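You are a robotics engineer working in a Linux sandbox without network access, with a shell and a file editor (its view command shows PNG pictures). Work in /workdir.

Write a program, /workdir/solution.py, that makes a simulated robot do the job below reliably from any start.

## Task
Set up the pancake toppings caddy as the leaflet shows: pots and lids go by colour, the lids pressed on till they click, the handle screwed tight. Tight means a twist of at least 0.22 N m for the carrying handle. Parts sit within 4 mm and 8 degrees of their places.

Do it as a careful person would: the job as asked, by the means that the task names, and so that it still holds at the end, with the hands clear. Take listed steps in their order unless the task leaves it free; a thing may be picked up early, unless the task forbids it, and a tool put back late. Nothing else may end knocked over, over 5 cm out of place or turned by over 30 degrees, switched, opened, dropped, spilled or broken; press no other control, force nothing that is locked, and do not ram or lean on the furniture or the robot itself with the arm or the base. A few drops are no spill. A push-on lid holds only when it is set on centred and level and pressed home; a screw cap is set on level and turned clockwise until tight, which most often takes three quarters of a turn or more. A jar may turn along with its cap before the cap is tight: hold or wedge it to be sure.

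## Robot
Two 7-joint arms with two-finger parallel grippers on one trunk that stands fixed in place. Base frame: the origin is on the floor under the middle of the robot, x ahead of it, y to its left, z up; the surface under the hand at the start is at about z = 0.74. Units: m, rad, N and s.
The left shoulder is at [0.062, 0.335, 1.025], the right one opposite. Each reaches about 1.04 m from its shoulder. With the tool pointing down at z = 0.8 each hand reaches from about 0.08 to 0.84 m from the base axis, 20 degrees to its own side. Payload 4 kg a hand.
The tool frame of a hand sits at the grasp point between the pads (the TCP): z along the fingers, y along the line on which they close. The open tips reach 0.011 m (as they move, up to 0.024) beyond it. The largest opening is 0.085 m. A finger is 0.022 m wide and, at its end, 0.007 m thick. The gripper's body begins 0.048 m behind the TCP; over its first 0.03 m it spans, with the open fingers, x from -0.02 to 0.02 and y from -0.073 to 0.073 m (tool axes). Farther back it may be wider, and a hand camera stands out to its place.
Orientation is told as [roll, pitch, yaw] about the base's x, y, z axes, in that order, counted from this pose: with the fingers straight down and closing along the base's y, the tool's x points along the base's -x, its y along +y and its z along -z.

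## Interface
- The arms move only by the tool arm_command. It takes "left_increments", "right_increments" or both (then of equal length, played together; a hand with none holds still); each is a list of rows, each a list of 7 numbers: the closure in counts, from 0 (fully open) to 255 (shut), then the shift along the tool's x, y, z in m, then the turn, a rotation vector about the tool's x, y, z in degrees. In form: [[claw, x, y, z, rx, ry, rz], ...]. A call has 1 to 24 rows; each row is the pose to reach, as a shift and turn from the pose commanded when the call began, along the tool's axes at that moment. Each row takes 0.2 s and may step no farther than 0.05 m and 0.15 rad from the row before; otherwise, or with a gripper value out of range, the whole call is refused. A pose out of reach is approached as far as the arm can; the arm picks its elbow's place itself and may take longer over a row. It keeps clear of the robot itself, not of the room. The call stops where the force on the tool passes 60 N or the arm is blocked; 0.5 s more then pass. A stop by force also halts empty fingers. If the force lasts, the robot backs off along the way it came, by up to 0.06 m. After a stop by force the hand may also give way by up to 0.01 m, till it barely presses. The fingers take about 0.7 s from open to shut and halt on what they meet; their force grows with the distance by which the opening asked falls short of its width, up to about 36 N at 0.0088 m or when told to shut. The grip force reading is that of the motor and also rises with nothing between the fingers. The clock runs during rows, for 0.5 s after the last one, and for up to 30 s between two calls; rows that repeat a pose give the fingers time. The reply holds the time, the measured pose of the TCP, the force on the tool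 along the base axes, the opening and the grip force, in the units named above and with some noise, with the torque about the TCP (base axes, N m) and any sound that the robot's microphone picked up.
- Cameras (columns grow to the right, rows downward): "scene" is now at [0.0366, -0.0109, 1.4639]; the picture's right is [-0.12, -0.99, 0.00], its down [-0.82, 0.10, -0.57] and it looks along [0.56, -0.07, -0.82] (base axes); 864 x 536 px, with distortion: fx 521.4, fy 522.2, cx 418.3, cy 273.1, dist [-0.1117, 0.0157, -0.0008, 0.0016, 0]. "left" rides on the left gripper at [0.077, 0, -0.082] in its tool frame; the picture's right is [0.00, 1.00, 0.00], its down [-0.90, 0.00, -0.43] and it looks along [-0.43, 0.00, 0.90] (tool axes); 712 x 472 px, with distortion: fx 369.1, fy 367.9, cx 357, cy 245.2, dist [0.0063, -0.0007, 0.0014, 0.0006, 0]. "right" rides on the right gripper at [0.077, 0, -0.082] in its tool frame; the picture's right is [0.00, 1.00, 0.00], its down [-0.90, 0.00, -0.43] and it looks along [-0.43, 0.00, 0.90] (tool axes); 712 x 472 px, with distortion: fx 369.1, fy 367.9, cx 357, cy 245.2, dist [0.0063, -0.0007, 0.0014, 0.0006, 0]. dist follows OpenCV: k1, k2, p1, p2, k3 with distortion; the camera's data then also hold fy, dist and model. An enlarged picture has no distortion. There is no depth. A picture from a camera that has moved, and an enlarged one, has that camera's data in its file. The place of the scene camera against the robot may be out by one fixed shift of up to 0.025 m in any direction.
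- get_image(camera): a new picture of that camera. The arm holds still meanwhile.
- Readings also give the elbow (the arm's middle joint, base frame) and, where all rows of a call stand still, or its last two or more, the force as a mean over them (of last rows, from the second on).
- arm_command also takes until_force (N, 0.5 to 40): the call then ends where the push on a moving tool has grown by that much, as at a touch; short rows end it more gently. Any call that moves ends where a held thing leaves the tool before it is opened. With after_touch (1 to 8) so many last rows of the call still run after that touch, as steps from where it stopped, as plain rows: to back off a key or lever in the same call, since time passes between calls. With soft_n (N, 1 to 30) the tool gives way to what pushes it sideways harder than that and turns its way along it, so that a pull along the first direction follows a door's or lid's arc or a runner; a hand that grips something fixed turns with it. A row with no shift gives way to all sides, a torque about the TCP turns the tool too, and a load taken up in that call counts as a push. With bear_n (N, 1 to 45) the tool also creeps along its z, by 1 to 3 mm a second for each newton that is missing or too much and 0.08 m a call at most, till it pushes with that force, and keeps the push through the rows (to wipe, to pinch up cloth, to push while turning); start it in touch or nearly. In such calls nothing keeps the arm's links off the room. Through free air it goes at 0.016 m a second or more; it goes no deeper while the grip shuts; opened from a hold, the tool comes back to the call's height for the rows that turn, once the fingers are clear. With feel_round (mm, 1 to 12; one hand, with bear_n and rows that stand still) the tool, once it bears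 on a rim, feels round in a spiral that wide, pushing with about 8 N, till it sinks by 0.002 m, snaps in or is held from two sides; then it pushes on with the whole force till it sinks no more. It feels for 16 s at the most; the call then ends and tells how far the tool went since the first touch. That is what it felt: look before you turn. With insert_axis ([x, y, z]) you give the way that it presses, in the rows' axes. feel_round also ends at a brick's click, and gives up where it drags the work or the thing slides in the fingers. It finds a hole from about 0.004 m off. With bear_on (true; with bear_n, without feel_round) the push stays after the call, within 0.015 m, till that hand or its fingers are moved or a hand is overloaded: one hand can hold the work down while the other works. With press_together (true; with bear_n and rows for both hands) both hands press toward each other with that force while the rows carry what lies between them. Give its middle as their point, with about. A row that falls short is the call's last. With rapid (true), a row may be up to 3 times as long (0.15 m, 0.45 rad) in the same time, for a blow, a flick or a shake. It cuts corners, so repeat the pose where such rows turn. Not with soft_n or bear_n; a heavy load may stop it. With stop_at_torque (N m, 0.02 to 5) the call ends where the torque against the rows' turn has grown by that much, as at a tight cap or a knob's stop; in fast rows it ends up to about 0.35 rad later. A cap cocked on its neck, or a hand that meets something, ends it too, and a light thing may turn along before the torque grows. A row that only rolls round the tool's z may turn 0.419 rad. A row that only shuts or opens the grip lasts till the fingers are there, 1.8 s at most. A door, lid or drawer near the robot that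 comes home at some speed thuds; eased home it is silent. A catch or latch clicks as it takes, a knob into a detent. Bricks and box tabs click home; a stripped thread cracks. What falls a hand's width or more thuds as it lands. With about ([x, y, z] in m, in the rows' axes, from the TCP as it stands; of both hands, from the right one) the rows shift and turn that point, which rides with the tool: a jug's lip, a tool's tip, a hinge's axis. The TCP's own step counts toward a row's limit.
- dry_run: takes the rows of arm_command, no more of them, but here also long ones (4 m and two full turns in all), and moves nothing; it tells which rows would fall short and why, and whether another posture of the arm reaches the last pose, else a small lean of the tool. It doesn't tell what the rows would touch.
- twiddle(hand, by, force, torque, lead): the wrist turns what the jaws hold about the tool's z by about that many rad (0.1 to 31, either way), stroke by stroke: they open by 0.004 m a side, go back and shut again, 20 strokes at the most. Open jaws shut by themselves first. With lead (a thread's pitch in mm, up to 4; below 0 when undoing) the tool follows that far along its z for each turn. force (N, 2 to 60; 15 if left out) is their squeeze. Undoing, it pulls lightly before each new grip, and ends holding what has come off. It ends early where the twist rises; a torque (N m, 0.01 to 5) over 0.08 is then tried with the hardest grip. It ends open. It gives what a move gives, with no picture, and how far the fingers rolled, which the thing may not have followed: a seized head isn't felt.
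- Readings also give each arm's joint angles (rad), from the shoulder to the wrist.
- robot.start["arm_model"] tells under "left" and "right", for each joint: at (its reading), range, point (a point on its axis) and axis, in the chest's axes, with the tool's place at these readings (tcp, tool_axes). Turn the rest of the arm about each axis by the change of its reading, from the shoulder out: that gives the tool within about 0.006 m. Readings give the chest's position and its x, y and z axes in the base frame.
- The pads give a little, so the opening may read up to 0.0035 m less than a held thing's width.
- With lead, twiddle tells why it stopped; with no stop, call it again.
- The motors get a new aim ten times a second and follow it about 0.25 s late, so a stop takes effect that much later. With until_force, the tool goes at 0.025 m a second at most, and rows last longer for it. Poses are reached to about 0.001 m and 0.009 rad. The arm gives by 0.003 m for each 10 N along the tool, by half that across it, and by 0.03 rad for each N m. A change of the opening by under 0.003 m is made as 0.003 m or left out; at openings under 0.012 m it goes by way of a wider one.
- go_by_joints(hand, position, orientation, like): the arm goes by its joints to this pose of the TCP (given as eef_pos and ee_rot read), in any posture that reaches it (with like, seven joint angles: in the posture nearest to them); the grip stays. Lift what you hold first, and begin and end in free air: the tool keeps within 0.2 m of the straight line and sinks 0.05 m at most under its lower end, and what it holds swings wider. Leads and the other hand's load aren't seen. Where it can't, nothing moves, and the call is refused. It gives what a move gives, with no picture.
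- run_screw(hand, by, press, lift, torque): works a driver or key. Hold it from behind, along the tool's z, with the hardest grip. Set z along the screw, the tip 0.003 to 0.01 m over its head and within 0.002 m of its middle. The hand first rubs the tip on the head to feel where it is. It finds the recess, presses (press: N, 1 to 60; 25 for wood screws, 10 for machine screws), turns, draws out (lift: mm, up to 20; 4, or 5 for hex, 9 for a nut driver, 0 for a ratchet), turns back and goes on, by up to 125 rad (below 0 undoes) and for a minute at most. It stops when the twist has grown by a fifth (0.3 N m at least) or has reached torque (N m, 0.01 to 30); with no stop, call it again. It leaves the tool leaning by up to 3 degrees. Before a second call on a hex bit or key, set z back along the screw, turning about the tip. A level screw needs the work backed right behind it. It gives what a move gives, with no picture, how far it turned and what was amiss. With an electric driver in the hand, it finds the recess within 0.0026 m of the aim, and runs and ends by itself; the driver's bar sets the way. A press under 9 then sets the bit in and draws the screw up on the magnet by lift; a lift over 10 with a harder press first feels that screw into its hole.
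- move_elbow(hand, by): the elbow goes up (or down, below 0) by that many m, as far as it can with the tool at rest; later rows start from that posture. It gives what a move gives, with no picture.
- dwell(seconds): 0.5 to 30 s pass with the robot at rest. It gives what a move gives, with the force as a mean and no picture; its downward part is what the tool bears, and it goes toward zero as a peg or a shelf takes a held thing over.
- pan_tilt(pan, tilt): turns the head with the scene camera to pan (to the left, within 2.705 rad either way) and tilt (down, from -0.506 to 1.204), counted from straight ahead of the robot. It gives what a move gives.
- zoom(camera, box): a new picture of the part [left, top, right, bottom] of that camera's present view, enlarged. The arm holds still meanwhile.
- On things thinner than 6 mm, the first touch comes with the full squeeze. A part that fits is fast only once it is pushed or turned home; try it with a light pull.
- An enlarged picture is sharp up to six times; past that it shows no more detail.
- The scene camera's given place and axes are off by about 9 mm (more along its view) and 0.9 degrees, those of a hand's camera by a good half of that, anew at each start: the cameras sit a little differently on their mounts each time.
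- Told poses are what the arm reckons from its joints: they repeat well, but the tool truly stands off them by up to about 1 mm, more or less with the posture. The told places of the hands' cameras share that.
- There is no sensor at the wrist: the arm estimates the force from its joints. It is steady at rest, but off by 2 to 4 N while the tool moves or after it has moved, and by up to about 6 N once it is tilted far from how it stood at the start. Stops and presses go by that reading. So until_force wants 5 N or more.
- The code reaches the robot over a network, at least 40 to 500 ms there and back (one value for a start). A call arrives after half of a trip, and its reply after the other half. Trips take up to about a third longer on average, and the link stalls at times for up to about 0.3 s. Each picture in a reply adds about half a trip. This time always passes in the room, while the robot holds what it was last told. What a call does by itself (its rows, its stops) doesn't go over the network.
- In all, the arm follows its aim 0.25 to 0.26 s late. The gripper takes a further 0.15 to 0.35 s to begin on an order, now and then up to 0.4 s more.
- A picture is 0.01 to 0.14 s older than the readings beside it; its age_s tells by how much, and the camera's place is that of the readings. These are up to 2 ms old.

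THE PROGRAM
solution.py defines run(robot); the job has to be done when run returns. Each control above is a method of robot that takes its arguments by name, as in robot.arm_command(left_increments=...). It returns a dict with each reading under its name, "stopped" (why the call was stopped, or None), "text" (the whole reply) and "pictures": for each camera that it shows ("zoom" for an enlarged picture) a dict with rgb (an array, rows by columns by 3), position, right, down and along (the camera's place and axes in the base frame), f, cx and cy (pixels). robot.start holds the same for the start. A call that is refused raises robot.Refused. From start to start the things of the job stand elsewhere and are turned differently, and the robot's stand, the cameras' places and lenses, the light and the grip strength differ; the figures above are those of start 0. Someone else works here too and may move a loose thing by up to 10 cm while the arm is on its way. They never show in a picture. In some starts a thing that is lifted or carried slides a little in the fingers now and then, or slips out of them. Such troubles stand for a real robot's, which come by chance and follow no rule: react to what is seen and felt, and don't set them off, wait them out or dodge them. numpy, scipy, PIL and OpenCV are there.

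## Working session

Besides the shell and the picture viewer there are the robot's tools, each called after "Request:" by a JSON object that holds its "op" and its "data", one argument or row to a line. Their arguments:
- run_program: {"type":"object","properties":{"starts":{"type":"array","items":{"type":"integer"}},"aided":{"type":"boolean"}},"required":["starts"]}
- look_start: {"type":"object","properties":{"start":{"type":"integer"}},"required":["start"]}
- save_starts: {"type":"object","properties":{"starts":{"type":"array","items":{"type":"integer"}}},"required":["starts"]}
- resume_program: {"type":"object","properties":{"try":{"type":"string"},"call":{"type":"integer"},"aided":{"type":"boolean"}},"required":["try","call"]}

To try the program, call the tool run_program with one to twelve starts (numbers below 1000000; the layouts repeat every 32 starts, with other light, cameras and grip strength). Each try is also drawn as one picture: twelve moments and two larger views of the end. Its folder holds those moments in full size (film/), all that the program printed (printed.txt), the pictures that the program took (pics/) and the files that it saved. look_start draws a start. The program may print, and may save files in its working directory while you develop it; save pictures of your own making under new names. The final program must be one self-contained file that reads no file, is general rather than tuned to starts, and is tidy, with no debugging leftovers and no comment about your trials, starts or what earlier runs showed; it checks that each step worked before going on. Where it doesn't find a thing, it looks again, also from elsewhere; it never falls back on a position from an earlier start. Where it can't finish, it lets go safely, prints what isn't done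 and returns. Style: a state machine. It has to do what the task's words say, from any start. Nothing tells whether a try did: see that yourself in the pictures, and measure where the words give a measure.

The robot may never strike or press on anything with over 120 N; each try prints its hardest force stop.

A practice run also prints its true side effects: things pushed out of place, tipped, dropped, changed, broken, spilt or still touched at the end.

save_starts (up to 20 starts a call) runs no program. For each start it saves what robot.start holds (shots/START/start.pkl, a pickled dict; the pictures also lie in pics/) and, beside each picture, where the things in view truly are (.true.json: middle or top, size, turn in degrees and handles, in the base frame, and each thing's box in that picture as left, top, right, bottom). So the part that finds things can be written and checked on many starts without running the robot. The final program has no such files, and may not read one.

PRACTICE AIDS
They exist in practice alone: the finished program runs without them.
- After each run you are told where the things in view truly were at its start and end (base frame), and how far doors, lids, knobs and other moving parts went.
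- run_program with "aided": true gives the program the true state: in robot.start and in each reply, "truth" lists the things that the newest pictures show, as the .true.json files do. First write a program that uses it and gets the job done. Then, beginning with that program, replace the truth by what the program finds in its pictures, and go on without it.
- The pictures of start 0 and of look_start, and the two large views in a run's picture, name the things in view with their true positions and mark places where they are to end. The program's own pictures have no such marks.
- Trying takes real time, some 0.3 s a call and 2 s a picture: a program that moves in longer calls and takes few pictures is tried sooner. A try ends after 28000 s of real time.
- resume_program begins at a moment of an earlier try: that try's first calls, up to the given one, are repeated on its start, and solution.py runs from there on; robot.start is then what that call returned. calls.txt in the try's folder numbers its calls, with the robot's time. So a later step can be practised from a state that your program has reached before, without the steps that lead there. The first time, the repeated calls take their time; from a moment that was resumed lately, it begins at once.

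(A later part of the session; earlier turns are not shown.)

```bash
cd /workdir; cat src/30_vision.py
```

```text
# --------------------------------------------------------------------------------------
# Vision: outlines of the models are matched to colour edges in the pictures.
# --------------------------------------------------------------------------------------

# Colours as multiples of the table's colour, and the least saturation at which they count.
COLOURS = {
    "red": ((0.95, 0.27, 0.23), 0.35), "green": ((0.32, 0.66, 0.29), 0.30),
    "yellow": ((1.20, 0.93, 0.16), 0.66), "blue": ((0.25, 0.48, 0.97), 0.35),
    "ice": ((0.44, 0.97, 1.27), 0.35), "wood": ((1.05, 0.77, 0.48), 0.28),
}
HUE_TOLERANCE = {"red": 0.40, "green": 0.40, "yellow": 0.25, "blue": 0.25, "ice": 0.22, "wood": 0.22}

# Where a colour is probed, as distances outward from its outline, and with what weight.
PROBES = {"marble": {-0.045: 0.4, -0.025: 0.3, -0.005: 0.3, 0.010: -0.5, 0.020: -0.5}}

MOUNT_FREEDOM = np.array([0.01, 0.01, 0.01, 0.015, 0.015, 0.015])
WORK_AREA = np.array([(0.26, -0.66), (0.98, 0.62)])

Trace = namedtuple("Trace", "points normals pixels found merits")


def ramp(value, low, high):
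    return np.clip((value - low) / (high - low), 0, 1)


def tint(rgb, colour):
    """Each pixel's saturation toward the colour, and how well its hue agrees (0 to 1)."""
    wanted = np.float32(COLOURS[colour][0]) - np.mean(COLOURS[colour][0], dtype=np.float32)
    brightness = rgb.mean(-1)
    chroma = rgb - brightness[..., None]
    along = chroma @ wanted / length(wanted)
    hue_error = np.arccos(np.clip(along / (np.linalg.norm(chroma, axis=-1) + 1e-6), -1, 1))
    return along / (brightness + 0.02), ramp(hue_error / HUE_TOLERANCE[colour], 1.3, 0.7)


def blueness(rgb):
    return (rgb[..., 2] - rgb[..., 0]) / (rgb[..., 2] + rgb[..., 0] + 0.05)


def likeness(rgb, colour):
    """How much each pixel looks like the colour, from 0 to 1."""
    if colour == "black":
        return ramp(rgb.max(-1), 0.52, 0.22)
    if colour == "cream":
        return ramp(rgb.min(-1) / cv2.blur(rgb.mean(-1), (61, 61)), 1.1, 1.3)
    if colour == "marble":
        grey = np.ptp(cv2.blur(rgb, (3, 3)), axis=-1) < 0.14 * rgb.mean(-1)
        blue = cv2.GaussianBlur(blueness(rgb) * grey, (0, 0), 1.5)
        return np.where(grey, ramp(cv2.dilate(blue, np.ones((5, 5))), -0.01, 0.05), 0.3)
    saturation, hue = tint(rgb, colour)
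    return hue * ramp(saturation / COLOURS[colour][1], 0.8, 1.2)


def told_frame(picture):
    axes = np.c_[picture["right"], picture["down"], picture["along"]]
    return pose(picture["position"], Rotation.from_matrix(axes).as_matrix())


class Camera:
    """What is learnt about one camera: how it sits on its carrier, and its colour cast."""

    def __init__(self, first_picture, carrier):
        self.mount = self.told_mount = inverse(carrier) @ told_frame(first_picture)
        pixels = first_picture["rgb"].reshape(-1, 3).astype(np.float32)
        self.white = np.median(pixels[pixels.sum(1) > np.median(pixels.sum(1))], axis=0)

    def develop(self, raw):
        """The picture without the cast. Where the warm light has burnt out the red, green and blue tell it."""
        red, green, blue = np.moveaxis(raw.astype(np.float32) / self.white, -1, 0)
        return np.dstack([np.maximum(red, (raw[..., 0] > 245) * (1.35 * green - 0.35 * blue)), green, blue])


class View:
    """One picture, with the pose of the camera's carrier and the solids that stand in the way of the view."""

    def __init__(self, picture, camera, carrier, screens):
        self.camera, self.carrier, self.screens = camera, carrier, screens
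        self.focal = np.array([picture["f"], picture.get("fy", picture["f"])])
        self.centre = np.array([picture["cx"], picture["cy"]])
        self.distortion = np.array(picture.get("dist", np.zeros(5)), float)
        self.rgb = camera.develop(picture["rgb"])
        self.size = np.array(self.rgb.shape[1::-1])

    @property
    def frame(self):
        return self.carrier @ self.camera.mount

    def behind(self, solids):
        """The same picture with more solids in the way."""
        view = copy.copy(self)
        view.screens = self.screens + solids
        return view

    def of_carrier(self):
        """The same picture in the carrier's own frame."""
        view = copy.copy(self)
        view.carrier, view.screens = np.eye(4), []
        return view

    def scale(self, where):
        """Pixels to the metre at a pose."""
        return self.focal[0] / max(apart(self.frame, where), 0.03)

    def project(self, points):
        local = moved(inverse(self.frame), points)
        depth = np.maximum(local[..., 2], 0.005)
        x, y = local[..., 0] / depth, local[..., 1] / depth
        k1, k2, p1, p2, k3 = self.distortion
        r2 = np.minimum(x * x + y * y, 2.0)
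        radial = 1 + r2 * (k1 + r2 * (k2 + r2 * k3))
        near = x * x + y * y < 2.0
        return np.stack([x * radial + near * (2 * p1 * x * y + p2 * (r2 + 2 * x * x)),
                         y * radial + near * (p1 * (r2 + 2 * y * y) + 2 * p2 * x * y)],
                        -1) * self.focal + self.centre

    def rays(self, pixels):
        matrix = np.array([[self.focal[0], 0, self.centre[0]], [0, self.focal[1], self.centre[1]], [0, 0, 1]])
        flat = cv2.undistortPoints(np.array(pixels, float).reshape(-1, 1, 2), matrix, self.distortion)[:, 0]
        rays = np.c_[flat, np.ones(len(flat))] @ self.frame[:3, :3].T
        return rays / np.linalg.norm(rays, axis=1, keepdims=True)

    def on_plane(self, pixels, z):
        """Where the rays through the pixels meet the level plane at height z."""
        eye, rays = place_of(self.frame), self.rays(pixels)
        return eye + rays * ((z - eye[2]) / np.minimum(rays[:, 2:], -1e-3))

    def sample(self, pixels):
        pixels = np.clip(pixels, -9, 2000).astype(np.float32)
        return cv2.remap(self.rgb, pixels[..., 0], pixels[..., 1], cv2.INTER_LINEAR)

    def shows(self, pixels, margin=2):
        return np.all((pixels > margin) & (pixels < self.size - 1 - margin), axis=-1)

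    def sees(self, points, screens):
        eye = place_of(self.frame)
        return ~np.any([np.zeros(len(points), bool)] + [screen.hides(eye, points) for screen in screens], axis=0)

    def faces(self, ring):
        """Whether the ring's points run anticlockwise as seen from here, and not nearly edge on."""
        normal, to_eye = np.cross(ring[1] - ring[0], ring[2] - ring[0]), place_of(self.frame) - ring[0]
        return normal @ to_eye > 0.3 * length(normal) * length(to_eye)

    def hull(self, points):
        """The convex outline of a body: its corners in the picture and their indices."""
        pixels = self.project(points)
        order = cv2.convexHull(pixels.astype(np.float32), returnPoints=False)[:, 0]
        return pixels[order], order


def outward_normals(corners):
    sides = np.roll(corners, -1, 0) - corners
    lengths = np.linalg.norm(sides, axis=1) + 1e-9
    return np.c_[sides[:, 1], -sides[:, 0]] / lengths[:, None], lengths


def covered(corners, pixels, margin):
    normals, _ = outward_normals(corners)
    return (pixels @ normals.T - np.sum(corners * normals, 1)).max(1) < margin


def visible_edges(view, outlines, where, screens):
    """Evenly spaced points on each outline: (colour, model points, pixels, outward normals)."""
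    hulls = [view.hull(moved(where, outline.points)) for outline in outlines]
    edges = []
    for index, (outline, (corners, order)) in enumerate(zip(outlines, hulls)):
        if outline.colour is None or len(order) < 3:
            continue
        if outline.colour == "rim" and not view.faces(moved(where, outline.points)):
            continue
        normals, lengths = outward_normals(corners)
        ends = np.cumsum(lengths)
        along = (np.arange(count := int(np.clip(ends[-1] / 4, 24, 200))) + 0.5) * ends[-1] / count
        side = np.searchsorted(ends, along)
        share = (1 - (ends[side] - along) / lengths[side])[:, None]
        points = outline.points[order[side]] * (1 - share) + outline.points[np.roll(order, -1)[side]] * share
        pixels = view.project(moved(where, points))
        keep = view.shows(pixels, 4)
        for other, (other_corners, _) in enumerate(hulls):
            if other != index and outlines[other].hides and outline.colour not in (*LINES, "rim"):
                keep &= ~covered(other_corners, pixels, 1.0)
            if outline.colour == "line" and outlines[other].colour == "opening":
                keep &= covered(other_corners, pixels, -2.0)
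        if keep.any():
            edges.append((outline.colour, points[keep], pixels[keep], normals[side][keep]))
    if not edges:
        return []
    in_sight = view.sees(moved(where, np.vstack([edge[1] for edge in edges])), screens)
    shares = np.split(in_sight, np.cumsum([len(edge[1]) for edge in edges]))
    return [(colour, *(column[keep] for column in columns))
            for (colour, *columns), keep in zip(edges, shares) if keep.any()]


def edge_merit(rgb, colour):
    """Along profiles sampled every half pixel: edge strength, and how much it looks like the body's edge."""
    inside, outside = np.s_[:, 2:-10], np.s_[:, 10:-2]
    change = rgb[:, 2:] - rgb[:, :-2]
    if colour == "marble":
        summed = np.cumsum(blueness(rgb), axis=1)
        merit = ramp((2 * summed[:, 6:-6] - summed[:, :-12] - summed[:, 12:]) / 6, 0, 0.02)
    elif colour in ANY_EDGE:
        merit = ramp(np.linalg.norm(change, axis=-1)[:, 5:-5], 0.01, 0.08)
    elif colour == "black":
        brightness = rgb.mean(-1)
        merit = ramp(brightness[inside], 0.60, 0.40) * ramp(brightness[outside] / (brightness[inside] + 0.02), 1.2, 2.0)
    else:
        change -= change.mean(-1, keepdims=True)
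        saturation, hue = tint(rgb, colour)
        merit = hue[inside] * ramp((saturation[inside] - saturation[outside]) / COLOURS[colour][1], 0.1, 0.6)
    return np.linalg.norm(change, axis=-1), merit


def trace(view, outlines, where, reach):
    """Searches across the model's outlines, `reach` metres each way, for the real edges."""
    span = int(np.clip(reach * view.scale(where), 2, 40)) + 3
    offsets = np.arange(-2 * span, 2 * span + 1) / 2
    parts = [(np.zeros((0, 3)), np.zeros((0, 2)), np.zeros((0, 2)), np.zeros(0, bool), np.zeros((0, 4 * span - 11)))]
    for colour, points, pixels, normals in visible_edges(view, outlines, where, view.screens):
        across = pixels[:, None] + offsets[:, None] * normals[:, None]
        tangents = normals[:, None, ::-1] * (1, -1)
        sideways = range(-7, 8) if colour in ("marble", *LINES) else range(-1, 2)
        strength, merit = edge_merit(np.mean([view.sample(across + k * tangents) for k in sideways], axis=0), colour)
        before, here, after = strength[:, 4:-6], strength[:, 5:-5], strength[:, 6:-4]
        merit = merit * ((here >= before) & (here > after)) * here / (here + 0.04) * view.shows(across[:, 6:-6], 4)
        best = np.arange(len(points)), np.argmax(merit * (1 - 0.5 * (offsets[6:-6] / span) ** 2), axis=1)
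        bend = np.minimum(before[best] - 2 * here[best] + after[best], -1e-6)
        offset = offsets[6:-6][best[1]] + 0.25 * (before[best] - after[best]) / bend
        parts.append((points, normals, pixels + offset[:, None] * normals, merit[best] > 0.12, merit))
    return Trace(*(np.concatenate(column) for column in zip(*parts)))


def misses(view, edges, where):
    """By how many pixels the traced edges lie outside the model's outline."""
    return np.sum((edges.pixels - view.project(moved(where, edges.points))) * edges.normals, 1)


class Fit:
    """A model's pose under adjustment; `freedom` is how far it may be out along and about the pivot's axes."""

    def __init__(self, model, where, freedom, pivot=None, tumbled=False):
        self.frame = self.guess = level(moved(where, model.middle), bearing(where[:, 1])) if pivot is None else pivot
        self.offset = inverse(self.frame) @ where
        self.outlines = [outline._replace(points=moved(self.offset, outline.points))
                         for outline in (model.tumbled if tumbled else model.outlines)]
        self.freedom = np.maximum(freedom, 1e-6)
        self.traces = []

    @property
    def where(self):
        return self.frame @ self.offset

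    @property
    def in_sight(self):
        return sum(len(edges.found) for _, edges in self.traces)

    def hits(self):
        """For each view, the outline's normals and which of its points lie on real edges."""
        return [(edges.normals, edges.found & (abs(misses(view, edges, self.frame)) < max(1.2, 0.0009 * view.scale(self.frame))))
                for view, edges in self.traces]

    @property
    def matched(self):
        return sum(hit.sum() for _, hit in self.hits())

    @property
    def share(self):
        """The share of the outline that lies on real edges."""
        return self.matched / max(self.in_sight, 12)

    @property
    def support(self):
        """That share; less if the edges that run one way are missing."""
        overall, ways = self.share, disc(1, 0)[:24:2, :2]
        weakest = 0
        for normals, hit in self.hits():
            weights = (normals @ ways.T) ** 8
            weakest += len(hit) * ((hit @ weights + 4 * overall) / (weights.sum(0) + 4)).min()
        return min(overall, 2 * weakest / max(self.in_sight, 12))

    @property
    def merit(self):
        """For choosing between fits: the points that lie closely on edges, less half of all in sight."""
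        return sum(np.sum(edges.found / (1 + (misses(view, edges, self.frame) / 1.5) ** 2) - 0.5)
                   for view, edges in self.traces)

    def vote(self, views, reach):
        """Tries all shifts and turns on the table within reach, and takes the one that meets the most edges."""
        steps = np.linspace(-reach, reach, 25)
        swing = min(reach / np.linalg.norm(self.outlines[0].points, axis=1).max(), self.freedom[5], 0.3)
        trials = np.array(list(itertools.product(steps, steps, np.linspace(-swing, swing, 1 + 10 * (swing > 0.01)))))
        votes = -0.01 * np.linalg.norm(trials, axis=1)
        for view in views:
            edges = trace(view, self.outlines, self.frame, 1.5 * reach)
            if edges.found.any():
                rates = [(misses(view, edges, self.frame) - misses(view, edges, self.frame @ nudge)) * 2000
                         for nudge in (shift(x=0.001), shift(y=0.001), turn("z", 0.001))]
                blur = max(1.5, (steps[1] - steps[0]) * view.scale(self.frame))
                merits = cv2.GaussianBlur(np.pad(edges.merits, ((0, 0), (8, 8))), (31, 1), blur)
                columns = np.clip(trials @ rates + merits.shape[1] / 2, 0, merits.shape[1] - 1).astype(int)
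                votes += merits[np.arange(len(merits)), columns].sum(1)
        x, y, yaw = trials[votes.argmax()]
        self.frame = self.frame @ level((x, y, 0), yaw)
        return self

    def retrace(self, views, reach):
        self.traces = [(view, trace(view, self.outlines, self.frame, reach)) for view in views]

    def refine(self, views, reach):
        """Moves the model onto the edges, searching less far in each round."""
        for reach in narrowing(reach):
            self.retrace(views, reach)
            adjust([self], reach)
        return self


def narrowing(reach):
    return np.geomspace(reach, 0.001, 1 + int(np.log2(reach / 0.0007)))


def adjust(fits, reach, camera=None):
    """Robust least squares over the fits' traced edges, for their poses and optionally a camera's mount."""
    spread = np.concatenate([fit.freedom for fit in fits] + [MOUNT_FREEDOM])
    widths = np.geomspace(reach, 0.0004, 8) if camera else reach * np.array([1.0, 0.5, 0.3, 0.3])
    for width in widths:
        strayed = [to_step(inverse(fit.guess) @ fit.frame) for fit in fits]
        strayed.append(to_step(inverse(camera.told_mount) @ camera.mount) if camera else np.zeros(6))
        matrix, pull = np.diag(spread ** -2.0), -np.concatenate(strayed) / spread ** 2
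        for i, fit in enumerate(fits):
            for view, edges in fit.traces:
                to_camera = inverse(view.frame) @ fit.frame
                local = moved(to_camera, edges.points)
                slope = edges.normals * view.focal / local[:, 2:]
                slope = np.c_[slope, -np.sum(slope * local[:, :2], 1) / local[:, 2]]
                own = slope @ to_camera[:3, :3]
                jacobian = np.zeros((len(local), len(spread)))
                jacobian[:, 6 * i:6 * i + 6] = np.c_[own, np.cross(edges.points, own)]
                if view.camera is camera:
                    jacobian[:, -6:] = -np.c_[slope, np.cross(local, slope)]
                error = misses(view, edges, fit.frame)
                weight = 0.3 * edges.found / (1 + (error / max(width * view.scale(fit.frame), 0.8)) ** 2) ** 2
                matrix += jacobian.T @ (jacobian * weight[:, None])
                pull += jacobian.T @ (error * weight)
        steps = np.linalg.solve(matrix, pull).reshape(-1, 6)
        for fit, step in zip(fits, steps):
            fit.frame = fit.frame @ from_step(step)
        if camera:
            camera.mount = camera.mount @ from_step(steps[-1])


class Search:
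    """Slides outlines over the table near a point, scoring in one view for their colour inside and none outside."""

    CELL, LAYER, RIM = 0.003, 0.006, 80

    def __init__(self, view, around, radius):
        half = int(radius / self.CELL) + self.RIM
        self.view = view
        self.grid = np.moveaxis(np.mgrid[-half:half + 1, -half:half + 1], 0, -1) * self.CELL + around[:2]
        self.places = self.grid[self.RIM:-self.RIM, self.RIM:-self.RIM]
        self.open = np.ones(view.rgb.shape[:2], np.float32)
        for screen in view.screens:
            cv2.fillConvexPoly(self.open, view.hull(screen.points)[0].astype(np.int32), 0)
        self.colour_map = functools.cache(lambda colour: likeness(view.rgb, colour).astype(np.float32) * self.open)
        self.layer = functools.cache(self.layer)

    def layer(self, colour, index):
        """The colour as it shows on a level plane."""
        plane = np.dstack([self.grid, np.full(self.grid.shape[:2], index * self.LAYER)])
        pixels = self.view.project(plane).astype(np.float32)
        return cv2.blur(cv2.remap(self.colour_map(colour), pixels[..., 0], pixels[..., 1], cv2.INTER_LINEAR), (3, 3))

    def scores(self, outlines, stance, lifts=1):
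        """The stance's score at each of the places, on the table and lifted layer by layer."""
        view, size = self.view, len(self.places)
        middle = view.on_plane([view.size / 2], TABLE)[0] * (1, 1, 0)
        where = pose(middle) @ stance
        edges = visible_edges(view, outlines, where, [])
        scores = np.zeros((lifts, size, size), np.float32)
        for colour, points, pixels, normals in edges:
            some = slice(None, None, len(points) // 24 + 1)
            layers = np.round(moved(where, points[some])[:, 2] / self.LAYER).astype(int)
            for offset, sign in PROBES.get(colour, {-0.003: 1, 0.007: -1}).items():
                probes = view.on_plane(pixels[some] + normals[some] * offset * view.scale(where), layers[:, None] * self.LAYER)
                cells = np.clip(np.round((probes - middle)[:, :2] / self.CELL).astype(int) + self.RIM, 0, 2 * self.RIM)
                for lift, score in enumerate(scores):
                    total = sum(self.layer(colour, layer + lift)[i:i + size, j:j + size] for (i, j), layer in zip(cells, layers))
                    score += total * (sign / len(layers) / len(edges))
        return scores * np.all((self.places > WORK_AREA[0]) & (self.places < WORK_AREA[1]), axis=-1)

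    def best_places(self, outlines, stances, count):
        """The best (score, pose) pairs on the table, each at another place."""
        scores = np.array([self.scores(outlines, stance)[0] for stance in stances])
        best, results = scores.max(0), []
        for _ in range(count):
            i, j = np.unravel_index(best.argmax(), best.shape)
            results.append((best[i, j], shift(*self.places[i, j]) @ stances[scores[:, i, j].argmax()]))
            cv2.circle(best, (int(j), int(i)), 9, -1.0, -1)
        return results


def sharp_edges(view):
    """A mask of the picture's thin edges, and the direction of each pixel's gradient (0 to pi)."""
    smooth = cv2.GaussianBlur(np.log(view.rgb + 0.12), (0, 0), 1.2)
    slopes = np.stack([cv2.Sobel(smooth, -1, 1, 0), cv2.Sobel(smooth, -1, 0, 1)])
    strongest = np.sum(slopes ** 2, axis=0).argmax(-1)[None, ..., None]
    across, down = np.take_along_axis(slopes, strongest, -1)[..., 0]
    mask = cv2.Canny((across * 1000).astype(np.int16), (down * 1000).astype(np.int16), 90, 180, L2gradient=True)
    return mask > 0, np.arctan2(down, across) % np.pi


class Portrait:
    """The edges that a held part shows to the hand's camera, as points on the part in the tool's frame."""

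    SECTORS = 12

    def __init__(self, view, solids):
        mask, directions = sharp_edges(view)
        eye, rays = place_of(view.frame), view.rays(np.argwhere(mask)[:, ::-1])
        depths = np.min([solid.entry(eye, rays, 0.0008) for solid in solids], axis=0)
        keep = depths + 0.004 < np.min([screen.entry(eye, rays, 0.0015) for screen in view.screens], axis=0)
        keep = np.flatnonzero(keep)[::keep.sum() // 500 + 1]
        self.points = eye + rays[keep] * depths[keep, None]
        self.sectors = (directions[mask][keep] / np.pi * self.SECTORS).astype(int) % self.SECTORS

    def follow(self, view, spins):
        """Looks for the same edges in a new view; returns how they have moved between the pads, or None."""
        mask, directions = sharp_edges(view)
        distances = np.stack([
            cv2.distanceTransform(np.uint8(~mask | (np.cos(2 * directions - (2 * k + 1) * np.pi / self.SECTORS) < 0.75)),
                                  cv2.DIST_L2, 5) for k in range(self.SECTORS)])

        def scores(motion, trials, blur):
            points = moved(motion, self.points)
            pixels = view.project(points)
            rates = [(view.project(moved(from_step(nudge), points)) - pixels) * 1e4 for nudge in np.eye(6) * 1e-4]
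            shifted = np.float32(pixels + 0.5) + np.tensordot(np.float32(trials), np.float32(rates), 1)
            x, y = np.moveaxis(np.clip(shifted, 0, view.size - 1).astype(np.int16), -1, 0)
            return (np.exp(-0.5 * (distances / blur) ** 2)[self.sectors, y, x].mean(1)
                    - 4 * abs(trials[:, :3] + place_of(motion)).sum(1))

        def grid(step, counts):
            swing = step / np.sqrt(np.mean(np.sum(self.points ** 2, 1)))
            counts = np.minimum(counts, [9, 9, 9, 9, 0.3 / swing, 0.2 / swing * spins]).astype(int)
            return np.array(list(itertools.product(*[range(-n, n + 1) for n in counts]))) * np.repeat([step, swing], 3)

        def polished(motion):
            for step in (0.0006, 0.0003):
                trials = grid(step, [3, 0, 3, 0, 3, 3])
                merits = scores(motion, trials, 1.0)
                motion = from_step(trials[merits.argmax()]) @ motion
            return merits.max(), motion

        coarse = grid(0.0015, [6, 0, 7, 0, 7, 6]) + (0, 0, 0.004, 0, 0, 0)
        starts = coarse[np.argsort(-scores(np.eye(4), coarse, 2.5))[:6]]
        score, motion = max((polished(from_step(start)) for start in starts), key=lambda item: item[0])
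        if score < 1.3 * scores(np.eye(4), np.zeros((1, 6)), 1.0)[0]:
            return None
        self.points = moved(motion, self.points)
        return motion
```

```bash
cd /workdir; cat src/10_geometry.py src/20_models.py
```

```text
# --------------------------------------------------------------------------------------
# Geometry: a pose is a 4 x 4 matrix in metres; bodies are convex.
# --------------------------------------------------------------------------------------

TABLE = 0.74
FINGERS_DOWN = np.diag([-1.0, 1.0, -1.0])


def pose(position=(0, 0, 0), rotation=None):
    result = np.eye(4)
    result[:3, 3] = position
    if rotation is not None:
        result[:3, :3] = rotation
    return result


def shift(x=0.0, y=0.0, z=0.0):
    return pose((x, y, z))


def turn(axis, angle):
    i, j = {"x": (1, 2), "y": (2, 0), "z": (0, 1)}[axis]
    result = np.eye(4)
    result[[i, j, j, i], [i, j, i, j]] = np.cos(angle), np.cos(angle), np.sin(angle), -np.sin(angle)
    return result


def level(position, yaw=0.0):
    return pose(position) @ turn("z", yaw)


def from_step(step):
    return pose(step[:3], Rotation.from_rotvec(step[3:]).as_matrix())


def to_step(transform):
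    return np.r_[transform[:3, 3], Rotation.from_matrix(transform[:3, :3]).as_rotvec()]


def inverse(transform):
    back = transform[:3, :3].T
    return pose(-back @ transform[:3, 3], back)


def moved(transform, points):
    return np.asarray(points, float) @ transform[:3, :3].T + transform[:3, 3]


def place_of(transform):
    return transform[:3, 3]


def tilt_of(transform):
    return np.arccos(np.clip(transform[2, 2], -1, 1))


def bearing(vector):
    return np.arctan2(vector[1], vector[0])


def wrapped(angle):
    return (angle + np.pi) % (2 * np.pi) - np.pi


def length(vector):
    return float(np.linalg.norm(vector))


def apart(first, second):
    return length(place_of(first) - place_of(second))


@functools.cache
def turns(degrees):
    """Turns about z, so many degrees apart."""
    return [turn("z", angle) for angle in np.radians(np.arange(0, 360, degrees))]


def disc(radius, z, x=0.0, y=0.0):
    angles = np.linspace(0, 2 * np.pi, 48, endpoint=False)
    return np.c_[x + radius * np.cos(angles), y + radius * np.sin(angles), np.full(len(angles), z)]


def lathe(profile, x=0.0, y=0.0):
    """A body of revolution from (radius, height) pairs."""
    return np.vstack([disc(radius, z, x, y) for radius, z in profile])


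def block(low, high):
    return np.array(list(itertools.product(*zip(low, high))), float)


def panel(half_x, half_y, z):
    return block((-half_x, -half_y, z), (half_x, half_y, z))[::2]


def rounded_block(half_x, half_y, height, radius):
    directions = np.array([(np.cos(a) * np.cos(b), np.sin(a) * np.cos(b), np.sin(b))
                           for a in np.radians(np.arange(7.5, 360, 15))
                           for b in np.radians(np.arange(-82.5, 90, 15))])
    core = np.array([half_x, half_y, height / 2]) - radius
    return np.sign(directions) * core + radius * directions + (0, 0, height / 2)


class Solid:
    """A convex body, for clearance and for lines of sight."""

    def __init__(self, points, planes=None):
        if planes is None:
            hull = ConvexHull(points)
            points, planes = points[hull.vertices], np.unique(hull.equations.round(4), axis=0)
        self.points, self.planes = points, planes
        self.low, self.high = points.min(0), points.max(0)

    def at(self, where):
        return Solid(moved(where, self.points), self.planes @ inverse(where))

    def distance(self, points, horizon):
        """How near the points come, if that is less than the horizon."""
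        reach = max(horizon, 0)
        near = points[np.all((points > self.low - reach) & (points < self.high + reach), axis=1)]
        return (near @ self.planes[:, :3].T + self.planes[:, 3]).max(1).min(initial=horizon)

    def entry(self, eye, rays, margin):
        """How far each unit ray from the eye goes till it enters the body, grown by the margin; inf if it misses."""
        beside = np.linalg.norm(np.cross(rays, (self.low + self.high) / 2 - eye), axis=1)
        near = beside < length(self.high - self.low) / 2 + margin
        slopes = rays[near] @ self.planes[:, :3].T + 1e-12
        crossings = (margin - self.planes @ np.r_[eye, 1]) / slopes
        enter, leave = np.where(slopes < 0, crossings, 0).max(1), np.where(slopes > 0, crossings, 9).min(1)
        depths = np.full(len(rays), np.inf)
        depths[near] = np.where(enter < leave, enter, np.inf)
        return depths

    def hides(self, eye, points, margin=0.002):
        """Which points lie behind the body, grown by the margin, as seen from the eye."""
        spans = np.linalg.norm(points - eye, axis=1)
        return self.entry(eye, (points - eye) / spans[:, None], margin) < spans - 3 * margin

    def skin(self, spacing):
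        """Points spread over the surface."""
        clouds = [self.points]
        for a, b, c in self.points[ConvexHull(self.points).simplices]:
            count = int(max(length(a - b), length(b - c), length(c - a)) / spacing * 1.5) + 1
            i, j = np.tril_indices(count + 1)
            clouds.append(a + np.outer(count - i, b - a) / count + np.outer(j, c - a) / count)
        cloud = np.vstack(clouds)
        return cloud[np.unique(np.round(cloud / spacing), axis=0, return_index=True)[1]]


def nearness(points, solids, horizon):
    """How near the points come to the solids, up to the horizon."""
    low, high, least = points.min(0) - abs(horizon), points.max(0) + abs(horizon), horizon
    for solid in solids:
        if (solid.high > low).all() and (solid.low < high).all():
            least = solid.distance(points, least)
    return least


def clearance(points, solids, horizon):
    """The same with the table included; being flat and well known, it counts as three times as far."""
    return nearness(points, solids, min(horizon, 3 * (points[:, 2].min() - TABLE)))


# --------------------------------------------------------------------------------------
# Models. Each has its origin in the middle of its foot, with z up.
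# --------------------------------------------------------------------------------------

# A convex body whose outline shows in `colour`; it `hides` the outlines that fall within it.
# In place of a colour: an "edge" or "opening" has any colour, a "line" shows only through the opening,
# and a "rim" only to the side from which its points run anticlockwise.
Outline = namedtuple("Outline", "points colour hides", defaults=(True,))
LINES = ("opening", "line")
ANY_EDGE = (*LINES, "edge", "rim")


class Model:
    """`alike` lists the turns that leave the thing as it is.

    Its solid `bodies`, the `patches` of colour by which it is searched for, and the outlines
    that tell how it lies when it has `tumbled`, default to its outlines.
    """

    def __init__(self, outlines, alike=(np.eye(4),), bodies=None, patches=None, tumbled=None):
        self.outlines, self.alike, self.tumbled = outlines, alike, tumbled or outlines
        self.patches = patches or [outline for outline in outlines if outline.colour not in ANY_EDGE]
        self.colour = outlines[0].colour
        self.round = len(alike) > 2
        self.solids = [Solid(body) for body in bodies or [outline.points for outline in outlines]]
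        self.points = np.vstack([solid.points for solid in self.solids])
        self.middle = (self.points.min(0) + self.points.max(0)) / 2
        self.radius = np.linalg.norm(self.points - self.middle, axis=1).max()

    def skin(self):
        return np.vstack([solid.skin(0.008) for solid in self.solids])

    def at(self, where):
        return [solid.at(where) for solid in self.solids]


CORNERS = {"red": (1, -1), "green": (-1, -1), "yellow": (1, 1), "blue": (-1, 1)}
HOLES = {colour: (0.050 * x, 0.039 * y) for colour, (x, y) in CORNERS.items()}
SOCKETS = {colour: (0.095 * x, 0.039 * y) for colour, (x, y) in CORNERS.items()}
BAYS = (0.05, -0.05)
RACK_HOLES = [shift(x, 0, 0.008) for x in (0.075, 0.025, -0.025, -0.075)]

COOLER = Model(
    [Outline(rounded_block(0.115, 0.086, 0.0515, 0.005), "marble", False),
     Outline(panel(0.1065, 0.078, 0.050), "opening", False),
     Outline(disc(0.011, 0.0505), "line", False), Outline(disc(0.003, 0.086), "line", False)]
    + [Outline(panel(0.0293 + ridge, 0.0672 + ridge, 0.0185) + (x, 0, 0), "line", False)
       for x in BAYS for ridge in (0, 0.0021)], turns(180),
    [block((x, -0.086, 0), (x + 0.010, 0.086, 0.052)) for x in (-0.115, 0.105)]
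    + [block((-0.115, y, 0), (0.115, y + 0.010, 0.052)) for y in (-0.086, 0.076)]
    + [block((-0.115, -0.086, 0), (0.115, 0.086, 0.010)),
       lathe([(0.011, 0), (0.011, 0.044)]), lathe([(0.004, 0.044), (0.004, 0.086)])])
ICE_PACK = Model([Outline(rounded_block(0.0267, 0.0646, 0.016, 0.003) + (0, 0, 0.001), "ice")], turns(180),
                 [block((-0.027, -0.065, 0), (0.027, 0.065, 0.017))])
DECK_PLATE = block((-0.115, -0.086, 0.005), (0.115, 0.086, 0.013))
DECK_STUBS = [lathe([(0.014, 0.013), (0.014, 0.029)])] + [
    lathe([(0.0105, 0.013), (0.0105, 0.025)], x, y) for x, y in SOCKETS.values()]
DECK = Model(
    [Outline(DECK_PLATE, "wood", False)]
    + [Outline(disc(0.0325, 0.013, x, y), colour, False) for colour, (x, y) in HOLES.items()]
    + [Outline(stub, None) for stub in DECK_STUBS],
    bodies=[DECK_PLATE, block((-0.104, -0.075, 0), (0.104, 0.075, 0.005))] + DECK_STUBS)
HANDLE = Model([Outline(lathe(profile), "black") for profile in (
    [(0.008, 0.041), (0.018, 0.047), (0.018, 0.061), (0.0172, 0.0632), (0.015, 0.064)],
    [(0.008, 0.024), (0.008, 0.041)],
    [(0.011, 0), (0.011, 0.016), (0.008, 0.024)])], turns(15))
POT_BODY = lathe([(0.0225, 0), (0.026, 0.0035), (0.026, 0.052)])
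POTS = {colour: Model([Outline(disc(0.0259, 0.0515), colour, False)], turns(15), [POT_BODY],
                      [Outline(POT_BODY, colour, False)] + [Outline(disc(0.022, 0.049), "cream")] * (colour == "blue"),
                      [Outline(POT_BODY, colour, False), Outline(disc(0.0233, 0.0515), "rim", False)])
        for colour in CORNERS}
LID_BODIES = [lathe([(0.0287, 0), (0.0287, 0.010)]), lathe([(0.0095, 0.010), (0.0090, 0.024)])]
LID_RIMS = [Outline(disc(0.0088, 0.024), "rim", False), Outline(disc(0.0265, 0)[::-1], "rim", False)]
LIDS = {colour: Model(bodies := [Outline(body, colour) for body in LID_BODIES], turns(15), tumbled=bodies + LID_RIMS)
        for colour in CORNERS}
SPOON_BOWL = lathe([(np.cos(u), np.sin(u)) for u in np.linspace(0, 1.4, 5)])[::2, [0, 2, 1]] * (0.012, 0.006, 0.0175)
SPOON = Model([Outline(lathe([(0.0054, 0), (0.0054, 0.080)]), "black"), Outline(SPOON_BOWL + (0, -0.0022, 0.105), "edge"),
               Outline(lathe([(0.0025, 0.080), (0.0025, 0.089)]), None)])
RACK_BODIES = [block((-0.095, -0.024, 0), (0.1005, 0.024, 0.030)), block((0.1005, -0.024, 0), (0.1545, 0.024, 0.008)),
               lathe([(0.0035, 0.008), (0.0035, 0.020)], 0.128)]
RACK = Model([Outline(body, "wood") for body in RACK_BODIES[:2]] + [Outline(RACK_BODIES[0][1::2], "opening", False)],
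             bodies=RACK_BODIES)


def on_leaflet(points):
    """From (rightward, upward) on the leaflet's leaning board to its model's frame."""
    across, upward = np.array(points, float).T[:2]
    return np.c_[upward * np.sin(0.52), -across, upward * np.cos(0.52)]


LEAFLET_BOARD = on_leaflet(block((-0.212, 0), (0.212, 0.305)))
LEAFLET = Model(
    [Outline(on_leaflet(block((0.054, 0.013), (0.146, 0.082))), "wood", False),
     Outline(on_leaflet([(0.032, 0.250), (0.088, 0.233), (0.070, 0.201), (0.010, 0.223)]), "wood", False),
     Outline(on_leaflet([(-0.068, 0.248), (-0.048, 0.243), (-0.067, 0.217), (-0.083, 0.222)]), "ice", False)]
    + [Outline(on_leaflet(disc(0.013, 0, 0.100 + 0.020 * x, 0.0475 + 0.0155 * y)), colour, False)
       for colour, (x, y) in CORNERS.items()],
    bodies=[np.vstack([LEAFLET_BOARD, LEAFLET_BOARD * (1.3, 1, 0)])])

# The wall, and the end of the table where other work stands.
SURROUNDINGS = [Solid(block((0.98, -1.0, TABLE), (1.2, 1.0, 1.6))), Solid(block((0.3, 0.62, TABLE), (1.0, 1.0, 0.95)))]

FULL_OPENING = 0.085
FINGER_HALF_WIDTH = 0.011
HAND_CAMERA = np.array([0.077, 0.0, -0.082])
WRIST = np.array([0.0, 0.0, -0.309])
HAND_BODY = [Solid(body) for body in (
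    block((-0.016, -0.022, -0.095), (0.016, 0.022, -0.047)),
    lathe([(0.038, -0.092), (0.040, -0.160), (0.047, -0.200), (0.047, -0.360)]),
    block((-0.056, -0.022, -0.123), (-0.030, 0.022, -0.078)),
    block((0.060, -0.016, -0.120), (0.098, 0.016, -0.079)),
    block((0.035, -0.047, -0.182), (0.079, 0.047, -0.124)))]

Hand = namedtuple("Hand", "fingers solids skin")


def finger_reach(opening):
    """How far the finger tips stand beyond the tool point; they swing on a link."""
    return np.sqrt(0.0575 ** 2 - (opening / 2 - 0.0055) ** 2) - 0.033


@functools.cache
def hand_model(opening_mm):
    """The gripper and the wrist in the tool frame: the fingers' model, all solids, and points over their surface."""
    half, tip = opening_mm / 2000, finger_reach(opening_mm / 1000)
    linkage = [(0.0135, half, tip - 0.038), (0.0135, half + 0.014, tip - 0.036), (0.0135, half + 0.032, tip - 0.044),
               (0.0135, 0.064 + 0.2 * half, -0.062 - 0.65 * half), (0.0195, 0.006, -0.085),
               (0.0195, half + 0.002, tip - 0.058)]
    pad = block((-FINGER_HALF_WIDTH, half, tip - 0.038), (FINGER_HALF_WIDTH, half + 0.0075, tip))
    pad_outline = block((-FINGER_HALF_WIDTH, half + 0.0002, tip - 0.038), (0.0085, half + 0.0085, tip - 0.0005))
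    backing = [block((-0.009, half + 0.0075, tip - 0.038), (0.009, half + 0.0135, tip - 0.006)),
               np.array([(side * x, y, z) for x, y, z in linkage for side in (-1, 1)])]
    mirrors = ((1, 1, 1), (1, -1, 1))
    fingers = Model([Outline(body * mirror, "black" if body is pad_outline else None)
                     for mirror in mirrors for body in [pad_outline] + backing],
                    bodies=[body * mirror for mirror in mirrors for body in [pad] + backing])
    skin = [solid.skin(0.006) for solid in fingers.solids] + [solid.skin(0.012) for solid in HAND_BODY]
    return Hand(fingers, fingers.solids + HAND_BODY, np.vstack(skin))
```

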